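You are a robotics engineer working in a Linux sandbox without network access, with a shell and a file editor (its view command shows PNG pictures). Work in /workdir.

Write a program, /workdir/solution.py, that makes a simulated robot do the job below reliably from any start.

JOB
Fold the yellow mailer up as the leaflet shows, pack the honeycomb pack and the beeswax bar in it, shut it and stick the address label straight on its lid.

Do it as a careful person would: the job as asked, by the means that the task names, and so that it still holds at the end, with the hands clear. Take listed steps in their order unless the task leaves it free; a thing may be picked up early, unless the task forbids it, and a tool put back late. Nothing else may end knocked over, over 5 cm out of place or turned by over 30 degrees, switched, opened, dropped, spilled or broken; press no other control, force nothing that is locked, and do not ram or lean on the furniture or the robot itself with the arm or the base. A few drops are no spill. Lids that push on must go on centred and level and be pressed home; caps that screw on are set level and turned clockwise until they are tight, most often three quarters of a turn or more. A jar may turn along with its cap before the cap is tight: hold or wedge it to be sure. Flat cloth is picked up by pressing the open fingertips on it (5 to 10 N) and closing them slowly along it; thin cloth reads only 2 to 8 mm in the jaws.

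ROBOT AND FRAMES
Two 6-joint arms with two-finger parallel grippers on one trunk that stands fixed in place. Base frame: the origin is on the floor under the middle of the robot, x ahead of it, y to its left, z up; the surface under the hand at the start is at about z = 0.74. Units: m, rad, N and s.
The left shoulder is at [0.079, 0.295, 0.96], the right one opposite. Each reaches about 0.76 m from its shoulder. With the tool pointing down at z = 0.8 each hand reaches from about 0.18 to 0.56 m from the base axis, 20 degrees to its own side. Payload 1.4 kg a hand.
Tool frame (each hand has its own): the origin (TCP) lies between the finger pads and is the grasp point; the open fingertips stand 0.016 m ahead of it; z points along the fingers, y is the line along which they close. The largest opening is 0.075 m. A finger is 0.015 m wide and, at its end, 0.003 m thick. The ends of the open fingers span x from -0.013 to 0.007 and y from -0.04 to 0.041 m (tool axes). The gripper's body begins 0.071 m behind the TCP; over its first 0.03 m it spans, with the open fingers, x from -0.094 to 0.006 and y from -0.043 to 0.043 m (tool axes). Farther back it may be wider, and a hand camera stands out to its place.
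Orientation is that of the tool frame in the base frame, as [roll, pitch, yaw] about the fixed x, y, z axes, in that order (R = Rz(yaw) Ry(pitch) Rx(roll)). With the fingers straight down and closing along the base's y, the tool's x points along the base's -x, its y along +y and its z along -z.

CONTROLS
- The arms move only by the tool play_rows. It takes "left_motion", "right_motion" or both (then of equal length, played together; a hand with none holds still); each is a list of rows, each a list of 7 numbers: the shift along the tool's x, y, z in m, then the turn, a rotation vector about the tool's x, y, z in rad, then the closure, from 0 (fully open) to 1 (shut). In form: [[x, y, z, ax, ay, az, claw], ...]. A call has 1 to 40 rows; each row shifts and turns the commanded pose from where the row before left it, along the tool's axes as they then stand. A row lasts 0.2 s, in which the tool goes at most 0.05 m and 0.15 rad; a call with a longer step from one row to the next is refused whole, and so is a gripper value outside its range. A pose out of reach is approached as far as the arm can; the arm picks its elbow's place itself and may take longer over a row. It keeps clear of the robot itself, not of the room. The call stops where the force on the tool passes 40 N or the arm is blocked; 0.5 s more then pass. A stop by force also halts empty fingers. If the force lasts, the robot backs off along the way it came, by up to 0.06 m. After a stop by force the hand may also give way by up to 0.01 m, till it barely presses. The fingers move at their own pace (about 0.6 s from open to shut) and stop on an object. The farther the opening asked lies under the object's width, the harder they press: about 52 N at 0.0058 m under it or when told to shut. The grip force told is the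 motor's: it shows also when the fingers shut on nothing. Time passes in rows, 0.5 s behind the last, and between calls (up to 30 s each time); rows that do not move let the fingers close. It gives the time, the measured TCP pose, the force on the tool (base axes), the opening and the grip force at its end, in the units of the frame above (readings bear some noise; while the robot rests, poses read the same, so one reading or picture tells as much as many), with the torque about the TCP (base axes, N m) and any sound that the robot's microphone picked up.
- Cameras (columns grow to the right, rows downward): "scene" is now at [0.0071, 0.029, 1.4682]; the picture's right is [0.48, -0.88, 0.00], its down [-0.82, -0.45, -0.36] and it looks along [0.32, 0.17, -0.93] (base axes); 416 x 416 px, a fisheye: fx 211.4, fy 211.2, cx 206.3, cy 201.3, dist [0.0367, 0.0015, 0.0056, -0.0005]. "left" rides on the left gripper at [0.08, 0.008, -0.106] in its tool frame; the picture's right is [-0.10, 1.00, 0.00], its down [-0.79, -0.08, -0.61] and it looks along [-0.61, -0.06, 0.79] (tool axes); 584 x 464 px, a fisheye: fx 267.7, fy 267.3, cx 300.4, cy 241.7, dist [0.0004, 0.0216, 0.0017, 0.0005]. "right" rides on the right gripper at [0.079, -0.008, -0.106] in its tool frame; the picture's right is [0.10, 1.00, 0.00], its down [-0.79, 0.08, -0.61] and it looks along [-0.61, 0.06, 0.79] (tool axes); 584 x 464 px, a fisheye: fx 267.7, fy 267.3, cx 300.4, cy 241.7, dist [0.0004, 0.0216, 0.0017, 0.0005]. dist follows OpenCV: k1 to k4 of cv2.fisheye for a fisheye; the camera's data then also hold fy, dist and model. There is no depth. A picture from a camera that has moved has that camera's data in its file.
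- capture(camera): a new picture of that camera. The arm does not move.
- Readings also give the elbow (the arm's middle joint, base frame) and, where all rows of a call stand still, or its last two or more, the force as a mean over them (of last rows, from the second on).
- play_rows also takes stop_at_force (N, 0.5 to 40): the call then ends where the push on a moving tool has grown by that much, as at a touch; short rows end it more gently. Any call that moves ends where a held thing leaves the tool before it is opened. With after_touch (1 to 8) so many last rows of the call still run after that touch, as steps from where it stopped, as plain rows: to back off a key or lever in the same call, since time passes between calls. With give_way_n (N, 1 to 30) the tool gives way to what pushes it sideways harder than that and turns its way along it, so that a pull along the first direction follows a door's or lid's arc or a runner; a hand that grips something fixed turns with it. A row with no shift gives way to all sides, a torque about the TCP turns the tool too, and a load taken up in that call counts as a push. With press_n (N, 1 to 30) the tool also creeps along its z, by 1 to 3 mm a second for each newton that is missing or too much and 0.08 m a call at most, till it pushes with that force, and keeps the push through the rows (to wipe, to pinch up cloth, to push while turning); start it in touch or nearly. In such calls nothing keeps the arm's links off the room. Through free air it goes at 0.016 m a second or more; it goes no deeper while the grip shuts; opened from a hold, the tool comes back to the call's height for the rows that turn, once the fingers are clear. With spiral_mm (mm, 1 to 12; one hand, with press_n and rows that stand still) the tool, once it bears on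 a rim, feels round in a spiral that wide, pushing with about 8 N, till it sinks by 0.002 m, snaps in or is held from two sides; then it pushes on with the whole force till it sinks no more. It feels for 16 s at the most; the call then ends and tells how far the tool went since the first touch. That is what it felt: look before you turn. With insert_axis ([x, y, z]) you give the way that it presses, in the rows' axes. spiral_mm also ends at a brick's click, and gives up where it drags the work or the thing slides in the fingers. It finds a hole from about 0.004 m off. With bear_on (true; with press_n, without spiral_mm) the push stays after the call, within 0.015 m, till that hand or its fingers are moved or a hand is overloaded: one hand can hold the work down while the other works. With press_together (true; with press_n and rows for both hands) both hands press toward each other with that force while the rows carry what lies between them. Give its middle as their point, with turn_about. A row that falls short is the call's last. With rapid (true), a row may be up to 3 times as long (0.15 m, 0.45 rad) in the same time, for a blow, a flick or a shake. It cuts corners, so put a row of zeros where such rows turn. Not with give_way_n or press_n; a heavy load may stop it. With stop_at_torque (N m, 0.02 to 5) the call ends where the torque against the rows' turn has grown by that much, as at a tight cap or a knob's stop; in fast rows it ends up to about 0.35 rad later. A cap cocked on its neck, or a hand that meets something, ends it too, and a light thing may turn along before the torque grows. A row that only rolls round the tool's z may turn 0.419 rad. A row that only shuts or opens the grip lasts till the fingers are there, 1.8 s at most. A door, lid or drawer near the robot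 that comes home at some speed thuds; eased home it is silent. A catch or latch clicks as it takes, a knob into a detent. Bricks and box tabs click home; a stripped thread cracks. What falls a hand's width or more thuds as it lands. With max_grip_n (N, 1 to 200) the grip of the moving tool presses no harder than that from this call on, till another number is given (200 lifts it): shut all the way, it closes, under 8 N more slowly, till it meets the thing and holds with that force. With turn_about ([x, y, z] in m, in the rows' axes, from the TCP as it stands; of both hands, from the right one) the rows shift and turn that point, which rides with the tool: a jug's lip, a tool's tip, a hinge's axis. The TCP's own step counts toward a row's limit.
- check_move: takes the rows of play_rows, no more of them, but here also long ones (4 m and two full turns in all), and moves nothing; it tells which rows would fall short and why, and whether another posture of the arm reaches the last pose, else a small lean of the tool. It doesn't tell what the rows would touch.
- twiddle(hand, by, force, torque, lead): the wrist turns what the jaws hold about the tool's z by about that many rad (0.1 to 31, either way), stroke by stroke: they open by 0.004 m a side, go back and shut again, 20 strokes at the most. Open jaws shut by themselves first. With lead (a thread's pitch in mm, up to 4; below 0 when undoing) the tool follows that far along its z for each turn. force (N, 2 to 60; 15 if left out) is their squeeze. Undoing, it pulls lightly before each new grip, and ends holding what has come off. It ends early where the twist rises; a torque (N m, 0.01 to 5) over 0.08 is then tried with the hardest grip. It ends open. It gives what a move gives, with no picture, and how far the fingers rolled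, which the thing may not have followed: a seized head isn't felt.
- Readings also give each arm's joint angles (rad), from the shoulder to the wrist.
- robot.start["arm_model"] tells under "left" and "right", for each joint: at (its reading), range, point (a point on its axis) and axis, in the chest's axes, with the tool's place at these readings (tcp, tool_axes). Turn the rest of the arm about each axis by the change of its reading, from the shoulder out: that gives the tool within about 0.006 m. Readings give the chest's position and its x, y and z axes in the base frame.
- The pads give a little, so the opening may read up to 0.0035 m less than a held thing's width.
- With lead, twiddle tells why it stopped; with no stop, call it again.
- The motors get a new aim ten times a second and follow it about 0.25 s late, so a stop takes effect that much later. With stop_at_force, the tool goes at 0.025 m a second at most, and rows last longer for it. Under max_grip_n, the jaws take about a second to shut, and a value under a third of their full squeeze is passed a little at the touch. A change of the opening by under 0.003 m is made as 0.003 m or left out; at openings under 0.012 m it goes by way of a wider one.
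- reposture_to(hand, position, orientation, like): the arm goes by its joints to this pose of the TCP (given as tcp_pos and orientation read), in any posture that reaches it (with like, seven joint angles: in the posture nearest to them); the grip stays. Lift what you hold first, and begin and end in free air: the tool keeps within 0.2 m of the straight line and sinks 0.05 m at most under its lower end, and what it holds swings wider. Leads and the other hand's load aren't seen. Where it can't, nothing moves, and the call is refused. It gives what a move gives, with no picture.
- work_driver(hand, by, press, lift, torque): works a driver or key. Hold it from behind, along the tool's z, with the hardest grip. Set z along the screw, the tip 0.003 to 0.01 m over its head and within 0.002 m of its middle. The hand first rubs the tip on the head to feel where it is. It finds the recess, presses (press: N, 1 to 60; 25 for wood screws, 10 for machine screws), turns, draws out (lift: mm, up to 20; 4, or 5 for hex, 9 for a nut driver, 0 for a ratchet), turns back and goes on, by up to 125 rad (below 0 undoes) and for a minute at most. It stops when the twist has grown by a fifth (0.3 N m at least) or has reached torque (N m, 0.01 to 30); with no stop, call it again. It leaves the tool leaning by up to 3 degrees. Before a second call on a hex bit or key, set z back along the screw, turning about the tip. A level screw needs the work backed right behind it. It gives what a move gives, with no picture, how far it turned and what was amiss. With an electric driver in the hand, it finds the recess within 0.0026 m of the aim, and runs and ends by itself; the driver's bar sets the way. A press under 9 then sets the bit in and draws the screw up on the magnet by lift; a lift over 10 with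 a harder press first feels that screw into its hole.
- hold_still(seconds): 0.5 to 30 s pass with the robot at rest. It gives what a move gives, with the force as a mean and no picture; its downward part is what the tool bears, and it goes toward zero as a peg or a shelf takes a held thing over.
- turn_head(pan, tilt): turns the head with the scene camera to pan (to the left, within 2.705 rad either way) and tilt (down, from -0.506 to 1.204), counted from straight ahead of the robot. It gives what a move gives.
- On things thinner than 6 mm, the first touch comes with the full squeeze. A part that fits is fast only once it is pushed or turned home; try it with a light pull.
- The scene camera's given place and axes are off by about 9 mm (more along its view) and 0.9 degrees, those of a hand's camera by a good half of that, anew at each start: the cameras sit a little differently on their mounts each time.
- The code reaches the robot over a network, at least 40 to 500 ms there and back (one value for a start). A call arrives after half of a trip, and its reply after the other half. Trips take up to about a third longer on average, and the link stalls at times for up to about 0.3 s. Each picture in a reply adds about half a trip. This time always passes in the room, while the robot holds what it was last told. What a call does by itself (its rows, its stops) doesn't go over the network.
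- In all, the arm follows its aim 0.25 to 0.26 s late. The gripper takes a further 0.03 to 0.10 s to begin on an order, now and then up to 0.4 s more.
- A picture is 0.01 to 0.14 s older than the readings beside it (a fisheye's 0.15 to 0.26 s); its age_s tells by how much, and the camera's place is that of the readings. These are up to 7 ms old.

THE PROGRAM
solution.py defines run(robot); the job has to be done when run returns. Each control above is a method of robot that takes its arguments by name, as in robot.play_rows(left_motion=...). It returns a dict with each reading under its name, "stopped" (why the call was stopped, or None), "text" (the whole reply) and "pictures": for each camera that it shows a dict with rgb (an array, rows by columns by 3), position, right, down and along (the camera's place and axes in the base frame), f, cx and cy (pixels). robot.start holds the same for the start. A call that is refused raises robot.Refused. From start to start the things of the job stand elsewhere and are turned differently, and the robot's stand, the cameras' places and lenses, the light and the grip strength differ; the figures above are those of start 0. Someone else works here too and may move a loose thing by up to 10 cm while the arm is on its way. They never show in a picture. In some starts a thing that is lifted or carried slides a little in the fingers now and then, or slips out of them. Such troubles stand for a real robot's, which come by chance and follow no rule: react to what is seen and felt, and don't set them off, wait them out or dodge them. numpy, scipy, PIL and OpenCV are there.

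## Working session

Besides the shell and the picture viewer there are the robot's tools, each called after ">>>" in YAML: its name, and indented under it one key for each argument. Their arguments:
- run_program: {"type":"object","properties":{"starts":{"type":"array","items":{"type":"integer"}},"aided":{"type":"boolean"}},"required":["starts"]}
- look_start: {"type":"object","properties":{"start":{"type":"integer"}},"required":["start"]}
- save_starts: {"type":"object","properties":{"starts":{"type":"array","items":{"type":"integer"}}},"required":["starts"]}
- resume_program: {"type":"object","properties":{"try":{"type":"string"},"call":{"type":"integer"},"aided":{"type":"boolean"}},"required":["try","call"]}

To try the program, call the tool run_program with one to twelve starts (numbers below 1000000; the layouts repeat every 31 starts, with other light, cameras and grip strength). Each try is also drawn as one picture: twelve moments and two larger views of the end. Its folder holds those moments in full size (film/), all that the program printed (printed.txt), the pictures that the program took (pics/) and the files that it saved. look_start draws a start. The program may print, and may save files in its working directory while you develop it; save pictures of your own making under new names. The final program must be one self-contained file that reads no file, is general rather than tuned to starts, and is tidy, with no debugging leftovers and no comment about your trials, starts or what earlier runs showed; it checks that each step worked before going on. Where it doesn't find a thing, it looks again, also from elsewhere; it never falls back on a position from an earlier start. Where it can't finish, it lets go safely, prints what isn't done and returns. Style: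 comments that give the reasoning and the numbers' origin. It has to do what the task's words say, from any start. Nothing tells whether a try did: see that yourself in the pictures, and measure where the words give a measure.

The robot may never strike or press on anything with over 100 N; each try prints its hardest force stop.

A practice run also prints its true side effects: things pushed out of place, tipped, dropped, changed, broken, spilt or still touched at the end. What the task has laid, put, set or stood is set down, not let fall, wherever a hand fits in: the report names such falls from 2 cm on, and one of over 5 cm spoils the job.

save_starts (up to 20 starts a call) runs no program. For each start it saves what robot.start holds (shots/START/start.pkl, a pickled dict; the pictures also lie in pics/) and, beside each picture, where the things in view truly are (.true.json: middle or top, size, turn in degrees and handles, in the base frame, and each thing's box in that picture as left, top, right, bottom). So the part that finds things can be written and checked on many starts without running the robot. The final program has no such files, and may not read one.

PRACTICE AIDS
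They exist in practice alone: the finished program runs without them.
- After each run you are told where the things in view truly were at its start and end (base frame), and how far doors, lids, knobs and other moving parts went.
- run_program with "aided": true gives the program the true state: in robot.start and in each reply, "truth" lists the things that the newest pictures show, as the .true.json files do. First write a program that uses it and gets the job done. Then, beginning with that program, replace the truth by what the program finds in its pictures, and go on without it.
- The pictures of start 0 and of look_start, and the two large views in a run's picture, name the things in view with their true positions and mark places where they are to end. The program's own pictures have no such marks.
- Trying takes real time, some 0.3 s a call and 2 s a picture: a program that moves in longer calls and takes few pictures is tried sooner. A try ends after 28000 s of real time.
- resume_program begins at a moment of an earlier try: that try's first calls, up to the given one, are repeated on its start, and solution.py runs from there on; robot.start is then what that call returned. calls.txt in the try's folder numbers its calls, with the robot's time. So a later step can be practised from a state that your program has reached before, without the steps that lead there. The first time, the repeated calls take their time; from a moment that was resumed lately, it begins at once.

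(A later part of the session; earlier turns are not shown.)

```bash
cd /workdir; ls dev; wc -l dev/p_*.py dev/x_dev.py; cat dev/mk.py
```

```text
base0.py
cal0.py
cal1.py
dry.py
dry2.py
dry3.py
dry4.py
e.py
e_label_exp.py
e_main.py
e_stages.py
e_survey.py
fit0.py
kfit.py
kfit2.py
last.sh
lg.sh
lib.py
mk.py
mk.sh
old
p_box.py
p_core.py
p_job.py
p_ops.py
p_plan.py
p_run.py
p_see.py
p_work.py
sm.sh
stubs.py
t_cal.py
t_edge.py
t_front.py
t_held.py
t_hold.py
t_label.py
t_label2.py
t_lay.py
t_peel.py
t_plan.py
t_reach.py
t_roll.py
t_station.py
t_white.py
util.py
view.py
x_dev.py
   112 dev/p_box.py
   331 dev/p_core.py
   853 dev/p_job.py
   898 dev/p_ops.py
    96 dev/p_plan.py
    13 dev/p_run.py
   239 dev/p_see.py
   306 dev/p_work.py
   139 dev/x_dev.py
  2987 total
"""mk.py FROM TO [RUN:START:FROM:TO ...] : dev solution; fresh starts run stages FROM..TO, resumed tries run their own"""
import sys,re,glob,base64,pickle,os
os.chdir('/workdir/dev')
src=''.join(open(f).read() for f in('p_core.py','p_box.py','p_see.py','p_plan.py','p_work.py','p_job.py','x_dev.py'))
names=re.search(r"NAMES='(.*?)'",src)[1].split()
span=lambda a,b:names[names.index(a):names.index(b)+1]
S={}
for arg in sys.argv[3:]:
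    r,s,a,b=arg.split(':');d=f'/workdir/runs/{int(r):03d}_start{s}';raw=open(f'{d}/state_{a}.pkl','rb').read()
    t=float(re.search(rf'^== {a} (\S+)',open(d+'/log.txt').read(),re.M)[1]);S[t]=(span(a,b),base64.b64encode(raw).decode())
    print('resume',os.path.basename(d),'call',pickle.loads(raw)['calls'],'time',t)
open('../solution.py','w').write(src+f'\nRUN={span(*sys.argv[1:3])}\nSTATE={S!r}\n')
```

```bash
cd /workdir/dev; cat p_core.py p_box.py
```

```text
import contextlib
import itertools
import re
from functools import partial

import cv2
import numpy as np
from scipy.spatial import ConvexHull, cKDTree
from scipy.spatial.transform import Rotation
from scipy.stats import qmc

HANDS = ("left", "right")
TABLE = 0.74
X, Y, UP = np.eye(3)


class Upset(Exception):
    """A step has gone wrong in a way that a fresh look and another try may mend."""


class Unfinished(Exception):
    """The job cannot go on."""


def unit(v):
    v = np.asarray(v, float)
    return v / np.linalg.norm(v)


def rot(v):
    """Rotation matrix of a rotation vector (Rodrigues)."""
    return cv2.Rodrigues(np.asarray(v, float))[0]


def rotvec(R):
    return Rotation.from_matrix(R).as_rotvec()


def rx(deg):
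    return rot([np.radians(deg), 0, 0])


def ry(deg):
    return rot([0, np.radians(deg), 0])


def rz(deg):
    return rot([0, 0, np.radians(deg)])


def cross(a, b):
    return np.array([a[1] * b[2] - a[2] * b[1], a[2] * b[0] - a[0] * b[2], a[0] * b[1] - a[1] * b[0]])


DOWN = np.diag([-1.0, 1.0, -1.0])
TIP = np.array([0.0, 0.0, 0.016])
JOINTS = [0, 1, 3, 4, 5, 6]
STIFFNESS = np.array([250, 300, 250, 12, 12, 9.0])


def skin(corners, spacing):
    """Points all over the convex hull of some corners, about spacing apart."""
    corners, points = np.array(corners, float), []
    for a, b, c in corners[ConvexHull(corners).simplices]:
        n = int(max(np.linalg.norm(b - a), np.linalg.norm(c - a), np.linalg.norm(c - b)) / spacing) + 1
        points += [a + (b - a) * i / n + (c - a) * j / n for i in range(n + 1) for j in range(n + 1 - i)]
    points = np.array(points)
    return points[np.unique(np.round(points / spacing), axis=0, return_index=True)[1]]


def block(xs, ys, zs):
    return np.array([[x, y, z] for x in xs for y in ys for z in zs], float)


def tube(a, b, radius, rings):
    u = unit(cross(b - a, [0.3, 0.5, 0.8]))
    v = cross(unit(b - a), u)
    turn = np.arange(10)[:, None] * np.pi / 5
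    return (np.linspace(a, b, rings)[:, None] + radius * (np.cos(turn) * u + np.sin(turn) * v)).reshape(-1, 3)


# The hand's shape in tool axes. A finger is a triangular blade: straight on the camera's side, sloping by 45 degrees on
# the other, 3 mm thick at its end. Behind it come the gripper's body, its motor and the camera on a stalk.
BLADE = np.r_[skin(np.r_[block((6, -6), (0, 3), (16,)), block((6,), (0, 22), (-55,)), block((-60,), (0, 24), (-35, -55))], 6),
              skin(np.r_[block((6,), (0, 22), (-55, -71)), block((-60,), (0, 24), (-35,)), block((-100,), (0, 28), (-45, -71))], 10)] / 1000
PALM = np.r_[skin(block((-94, 6), (-43, 43), (-101, -71)), 12), tube(np.array([-44, 0, -101]), np.array([-44, 0, -200]), 33, 7),
             tube(np.array([-10, 0, -100]), np.array([80, 0, -122]), 12, 8), skin(block((68, 98), (-22, 22), (-136, -104)), 10)] / 1000


class Arm:
    """One arm's kinematics, as read and as it truly stands."""

    load = np.zeros((0, 3))

    def __init__(self, name, start):
        m = start["arm_model"][name]
        self.name = name
        chest = np.array(start["chest position"])
        self.at = np.array(m["at"])[JOINTS]
        self.range = np.array(m["range"])[JOINTS]
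        self.point = np.array(m["point"])[JOINTS] + chest
        self.axis = np.array([unit(m["axis"][j]) for j in JOINTS])
        self.tcp = np.array(m["tcp"]) + chest
        self.tool = Rotation.from_matrix(np.array(m["tool_axes"]).T).as_matrix()
        # errors: 6 joint offsets, foot turn and shift, camera mount turn and shift
        self.err = np.zeros(18)
        self.aim = None
        self.miss = 0.0  # dev
        self.read(start)
        self.sync()
        self.q_home = self.q

    def read(self, reply):
        n = self.name
        self.q = np.array(reply[n + "_joint angles"])[JOINTS]
        self.p = np.array(reply[n + "_tcp_pos"])
        self.R = Rotation.from_euler("xyz", reply[n + "_orientation"]).as_matrix()
        self.force = np.array(reply.get(n + "_mean force", reply[n + "_wrist_force"]))
        self.width = reply[n + "_grip_width"]

    def sync(self):
        self.cmd = (self.p, self.R)
        self.aim = Aim(*self.pose(), self.aim.claw if self.aim else 0.0)
        self.q_goal = self.q

    def chain(self, q):
        R, t = np.eye(3), np.zeros(3)
        axes, points = [], []
        for j in range(6):
            a, p = R @ self.axis[j], R @ self.point[j] + t
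            axes.append(a)
            points.append(p)
            Q = rot(a * (q[j] - self.at[j]))
            R, t = Q @ R, Q @ (t - p) + p
        return R @ self.tcp + t, R @ self.tool, np.array(axes), np.array(points)

    def true_chain(self, q, err=None):
        err = self.err if err is None else err
        p, R, axes, points = self.chain(q + err[:6])
        F, foot = rot(err[6:9]), self.point[0]
        return F @ (p - foot) + foot + err[9:12], F @ R, axes @ F.T, (points - foot) @ F.T + foot + err[9:12]

    def exact_q(self):
        """Joint angles refined by the pose reading, which has more digits."""
        p, R, axes, points = self.chain(self.q)
        J = np.vstack([np.cross(axes, p - points).T, axes.T * 0.1])
        e = np.r_[self.p - p, rotvec(self.R @ R.T) * 0.1]
        return self.q + np.linalg.solve(J.T @ J + 1e-4 * np.eye(6), J.T @ e)

    def pose(self):
        """True place of the shut fingertips and the tool's axes."""
        p, R = self.true_chain(self.exact_q())[:2]
        return p + R @ TIP, R

    def solve(self, tip, R, q):
        """Joint angles for a true pose, and how far they miss it."""
        p = tip - R @ TIP
        for _ in range(40):
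            pq, Rq, axes, points = self.true_chain(q)
            e = np.r_[p - pq, rotvec(R @ Rq.T) * 0.2]
            miss = np.linalg.norm(e)
            if miss < 2e-5:
                break
            J = np.vstack([np.cross(axes, pq - points).T, axes.T * 0.2])
            step = np.linalg.solve(J.T @ J + 1e-5 * np.eye(6), J.T @ e)
            step *= min(1.0, 0.4 / np.abs(step).max())
            new = np.clip(q + step, self.range[:, 0] + 0.01, self.range[:, 1] - 0.01)
            if np.abs(new - q).max() < 1e-5:
                break
            q = new
        return q, miss

    def posture(self, aim):
        """The joint angles for an aim; None unless there is room to spare at the joints and the elbow is not yet straight."""
        # the fourth joint lies about 0.25 m behind the fingertips, which rules most poses out at once
        if np.linalg.norm(aim.tip() + aim.R @ [-0.044, 0, -0.256] - self.point[1]) > 0.55:
            return None
        q, miss = self.solve(aim.tip(), aim.R, self.q_home)
        points = self.chain(q)[3]
        spare = np.minimum(q - self.range[:, 0], self.range[:, 1] - q).min()
        return q if miss < 1e-3 and spare > 0.08 and np.linalg.norm(points[3] - points[1]) < 0.497 else None

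    def aim_at(self, q, claw):
        p, R = self.true_chain(q)[:2]
        return Aim(p + R @ TIP, R, claw)

    def shape(self, q, claw):
        """Points on the hand, the wrist and the forearm."""
        p, R, axes, at = self.true_chain(q)
        finger = BLADE + [0, 0.0375 * (1 - claw), 0]
        return np.r_[np.r_[finger, finger * [1, -1, 1], PALM, self.load] @ R.T + p, tube(at[3] - 0.038 * axes[3], at[3] + 0.038 * axes[3], 0.033, 5),
                     tube(at[4] - 0.07 * axes[4], at[4] + 0.02 * axes[4], 0.03, 6), tube(at[3], at[2] + 0.04 * UP, 0.03, 14)]

    def sweep(self, aims):
        return np.vstack([self.shape(self.solve(aim.tip(), aim.R, self.q_home)[0], aim.claw) for aim in aims])

    def row(self, aim):
        """The row that takes the commanded pose to an aim."""
        self.q_goal, miss = self.solve(aim.tip(), aim.R, self.q_goal)
        self.miss = max(self.miss, miss)  # dev
        axes, points = self.true_chain(self.q_goal)[2:]
        p, R = self.chain(self.q_goal + (np.cross(axes, aim.p - points) @ aim.push + axes @ aim.twist) / STIFFNESS)[:2]
        p0, R0 = self.cmd
        shift, turn = R0.T @ (p - p0), rotvec(R0.T @ R)
        # a row that would be too long is cut to the limit; the next one makes up for it
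        part = 1 / max(1, np.linalg.norm(shift) / 0.0495, np.linalg.norm(turn) / 0.149)
        self.cmd, self.aim = (p0 + R0 @ shift * part, R0 @ rot(turn * part)), aim
        return [float(v) for v in np.r_[shift * part, turn * part, aim.claw]]

    def where(self):
        """True place of the tool point that the last aim was about."""
        tip, R = self.pose()
        return tip + R @ (self.aim.at - TIP)


class Aim:
    """Where a point of the tool (at) is to be, the tool's axes, the closure and the force it is to exert."""

    twist = np.zeros(3)

    def __init__(self, p, R, claw, at=TIP, push=(0, 0, 0), twist=(0, 0, 0)):
        self.p, self.R, self.claw = np.asarray(p, float), R, float(claw)
        self.at, self.push, self.twist = np.asarray(at, float), np.asarray(push, float), np.asarray(twist, float)

    def tip(self):
        return self.p + self.R @ (TIP - self.at)

    def but(self, shift=0.0, **changes):
        values = dict(p=self.p + shift, R=self.R, claw=self.claw, at=self.at, push=self.push, twist=self.twist)
        return Aim(**{**values, **changes})

    def turned(self, point, Q):
        return self.but(p=point + Q @ (self.p - point), R=Q @ self.R)

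    def toward(self, other, t):
        p = self.p + self.R @ (other.at - self.at)
        R = self.R @ rot(rotvec(self.R.T @ other.R) * t)
        return Aim(p + (other.p - p) * t, R, other.claw, other.at, self.push + (other.push - self.push) * t,
                   self.twist + (other.twist - self.twist) * t)


class Rig:
    def __init__(self, robot):
        self.robot = robot
        self.reply, self.clicks, self.blocked = robot.start, 0, set()
        self.arms = {h: Arm(h, robot.start) for h in HANDS}

    def note(self, reply):
        self.reply = reply
        self.clicks += (reply.get("heard") or "").count("click")
        for arm in self.arms.values():
            arm.read(reply)
        return reply

    def anchor(self, hand):
        """Rows are relative; an absolute order to stay put tells what the commanded pose is."""
        arm = self.arms[hand]
        p, R = arm.p, arm.R
        try:
            self.note(self.robot.reposture_to(hand=hand, position=p.tolist(), like=list(self.reply[hand + "_joint angles"]),
                                              orientation=Rotation.from_matrix(R).as_euler("xyz").tolist()))
        except self.robot.Refused:
            pass
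        arm.sync()
        arm.cmd = (p, R)

    def move(self, paths, step=0.035, turn=0.12, rest=0, tries=3, **options):
        """paths: {hand: [Aim, ...]}, equally long, with straight lines between."""
        steps = {hand: [] for hand in paths}
        for goals in zip(*paths.values()):
            starts = [(steps[hand] or [self.arms[hand].aim])[-1] for hand in paths]
            n = max(max(1, np.linalg.norm(b.tip() - a.tip()) / step, np.linalg.norm(rotvec(a.R.T @ b.R)) / turn, np.linalg.norm(b.push - a.push) / 3)
                    for a, b in zip(starts, goals))
            for hand, a, b in zip(paths, starts, goals):
                steps[hand] += [a.toward(b, t) for t in np.linspace(0, 1, int(np.ceil(n - 1e-6)) + 1)[1:]]
        steps = {hand: aims + aims[-1:] * rest for hand, aims in steps.items()}
        count = len(steps[hand])
        for first in range(0, count, 40):
            rows = {hand + "_motion": [self.arms[hand].row(aim) for aim in aims[first:first + 40]] for hand, aims in steps.items()}
            self.misses(paths)  # dev
            reply = self.note(self.robot.play_rows(**rows, **options))
            if reply["stopped"] or "out of reach" in reply["text"]:
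                print("stopped:", reply["stopped"], [l for l in reply["text"].split("\n") if "out of reach" in l])  # dev
                # a stop voids the commands of both arms, so a hand that was holding has to bear on again
                resting = {hand: [arm.aim] for hand, arm in self.arms.items() if hand not in paths}
                for hand in HANDS:
                    self.anchor(hand)
                if resting and tries:
                    self.move(resting, tries=0)
                # Card that springs off a finger counts as a thing lost, and a row that falls short ends the call.
                # Only a blocked moving hand is a reason to give up.
                short = re.search(r"out of reach.*?row (\d+)", reply["text"])
                row = re.search(r"row (\d+) \((\w+) hand", reply["stopped"] or "")
                if reply["stopped"] and (not row or row[2] in paths and "left the tool" not in reply["stopped"]):
                    self.blocked.update(paths)
                    raise Upset("a hand has met something in its way")
                done = first + (int(row[1]) - 1 if row else int(short[1]) if short else count)
                if tries and done < count:
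                    self.move({hand: aims[done:] for hand, aims in steps.items()}, step, turn, 0, tries - 1, **options)
                return

    def go(self, hand, *path, **options):
        self.move({hand: path}, **options)

    def wait(self, seconds):
        self.note(self.robot.hold_still(seconds=seconds))


def tool(jaws, camera, lean=0.0, pitch=0.0):
    """Tool axes: fingers down, closing along jaws, the camera on the given side; the tips are then swung
    away from the camera by pitch and toward jaws by lean (degrees)."""
    x = cross(UP, jaws)
    x = unit(x) * np.sign(x @ camera)
    R = np.c_[x, cross(-UP, x), -UP]
    return rot(cross(-UP, unit(jaws)) * np.radians(lean)) @ rot(cross(UP, x) * np.radians(pitch)) @ R


def fingertip(R, toward, opening):
    """The tool point at the gripping face's end, on the finger that lies toward this direction. It is the corner
    on the camera's side, which is lowest when the tips swing away from the camera."""
    return TIP + [0.006, np.sign(R[:, 1] @ toward) * opening / 2000, 0]


def corner(R):
    """The lowest corner of the shut fingertips."""
    return TIP + [0.006, -0.003 * np.sign(R[2, 1]), 0]


def claw(opening):
    """The closure for an opening in mm."""
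    return 1 - opening / 75


# The blank as it lies flat, in mm: x to its right, y toward the lid, origin in the middle of the floor.
# Each panel: its parent, a point of its crease, the way it points from there, and its outline.
CARD = 2.6
PANELS = {
    "floor": (None, (0, 0), (0, 1), [(-98, -59), (98, -59), (98, 59), (-98, 59)]),
    "front": ("floor", (0, -59), (0, -1), [(-94.7, -59), (-94.7, -116.5), (94.7, -116.5), (94.7, -59)]),
    "back": ("floor", (0, 59), (0, 1), [(94.7, 59), (94.7, 117), (-94.7, 117), (-94.7, 59)]),
    "lid": ("back", (0, 117), (0, 1), [(87, 117), (87, 231.7), (-87, 231.7), (-87, 117)]),
    "tuck": ("lid", (0, 231.7), (0, 1), [(82.5, 231.7), (82.5, 262), (80, 274), (74, 281), (64, 284), (-64, 284),
                                         (-74, 281), (-80, 274), (-82.5, 262), (-82.5, 231.7)]),
}
SIDE_PANELS = {
    "front ear": ("front", (94.7, -88), [(94.7, -114.8), (123, -113.2), (148.5, -100), (148.5, -62), (94.7, -62)]),
    "back ear": ("back", (94.7, 88), [(94.7, 62), (148.5, 62), (148.5, 100), (123, 113.2), (94.7, 114.8)]),
    "wing": ("lid", (87, 188), [(87, 119.5), (100, 123.5), (110, 131), (122, 146), (135.5, 168), (135.5, 209), (87, 225.5)]),
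    "outer": ("floor", (98, 0), [(98, -60.5), (156, -60.5), (156, 60.5), (98, 60.5)]),
    "top": ("outer", (156, 0), [(156, -56.5), (163, -56.3), (163, 56.3), (156, 56.5)]),
    "inner": ("top", (163, 0), [(163, -56.3), (218, -53.5), (218, 53.5), (163, 56.3)]),
}
SIGN = {"left": -1, "right": 1}
for _side, _s in SIGN.items():
    for _name, (_parent, _at, _outline) in SIDE_PANELS.items():
        PANELS[f"{_side} {_name}"] = (f"{_side} {_parent}" if _parent in SIDE_PANELS else _parent, (_s * _at[0], _at[1]), (_s, 0),
                                      [(_s * x, y) for x, y in _outline[::_s]])
SLABS = [(name, np.array([(x, y, z) for x, y in outline for z in (-CARD / 2, CARD / 2)])) for name, (*_, outline) in PANELS.items()]
SLABS += [(side + " inner", block((s * 218, s * 220.5), (t * 21, t * 41), (-CARD / 2, CARD / 2))) for side, s in SIGN.items() for t in (-1, 1)]
FACES = {name: skin([(x, y, z) for x, y in panel[3] for z in (-0.1, 0.1)], 5) for name, panel in PANELS.items()}


class Box:
    """Where the mailer is and how far each crease is folded (degrees)."""

    def __init__(self, x, y, yaw, angles=None):
        self.x, self.y, self.yaw = x, y, yaw
        self.angles = dict.fromkeys(PANELS, 0.0) if angles is None else dict(angles)

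    @property
    def R(self):
        return rz(self.yaw)

    def p(self, x, y, z):
        """A place given in the mailer's axes (mm over the table), in the base frame."""
        return np.array([self.x, self.y, TABLE]) + self.R @ np.array([x, y, z], float) / 1000

    def local(self, p):
        return self.R.T @ (p - [self.x, self.y, TABLE]) * 1000

    def frames(self, angles=None):
        """For each panel the turn and shift that take the flat card's middle plane to the mailer's axes."""
        angles = {**self.angles, **(angles or {})}
        frames = {"floor": (np.eye(3), np.array([0, 0, CARD / 2]))}
        for name, (parent, at, out, _) in PANELS.items():
            if parent:
                R, t = frames[parent]
                Q, at = rot(np.array([out[1], -out[0], 0]) * np.radians(angles[name])), np.array([*at, 0])
                frames[name] = (R @ Q, t + R @ (at - Q @ at))
        return frames

    def on(self, name, point, angles=None):
        """A point of a panel (as given on the flat blank) and the panel's axes, in the base frame."""
        R, t = self.frames(angles)[name]
        return self.p(*(R @ np.array(point, float) + t)), self.R @ R

    def at(self, x, y, yaw, **angles):
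        return Box(x, y, yaw, {**self.angles, **angles})

    def bodies(self):
        """The corners of each convex part, in the base frame."""
        frames, R, middle = self.frames(), self.R, self.p(0, 0, 0)
        return [(corners @ frames[name][0].T + frames[name][1]) @ R.T / 1000 + middle for name, corners in SLABS]

    def standing(self, angles=None, but=()):
        """Points on all the card that stands clear of the table."""
        points = np.vstack([FACES[name] @ R.T + t for name, (R, t) in self.frames(angles).items() if name == "floor" or name not in but])
        return points[points[:, 2] > 12] @ self.R.T / 1000 + self.p(0, 0, 0)

    def spots(self):
        """Places (mailer's axes) where a fingertip can press: on card that lies flat, away from edges and from what stands."""
        frames = self.frames()
        flat = np.zeros((420, 460), np.uint8)
        for name, (*_, outline) in PANELS.items():
            if frames[name][0][2, 2] > 0.99:
                cv2.fillPoly(flat, [np.int32(outline) + [230, 125]], 1)
        inside = cv2.distanceTransform(flat, cv2.DIST_L2, 5)
        spots = np.array([(x, y, CARD) for x in range(-210, 211, 15) for y in range(-105, 280, 15) if inside[y + 125, x + 230] > 22])
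        standing = self.standing()
        if len(standing):
            tree = cKDTree((standing - self.p(0, 0, 0)) @ self.R[:, :2] * 1000)
            spots = spots[tree.query(spots[:, :2])[0] > 70]
        return spots


class Thing:
    """A block that stands on the table: its middle, the way its length points, and its size in mm."""

    def __init__(self, x, y, yaw, size, base=TABLE):
        self.x, self.y, self.yaw, self.size, self.base = x, y, yaw, size, base

    def p(self, x, y, z):
        return np.array([self.x, self.y, self.base]) + rz(self.yaw) @ np.array([x, y, z], float) / 1000

    def at(self, x, y, yaw):
        return Thing(x, y, yaw, self.size, self.base)

    def bodies(self):
        length, width, height = self.size
        return [block((-length / 2, length / 2), (-width / 2, width / 2), (0, height)) @ rz(self.yaw).T / 1000 + self.p(0, 0, 0)]

    def points(self):
        return skin(self.bodies()[0], 0.006)
```

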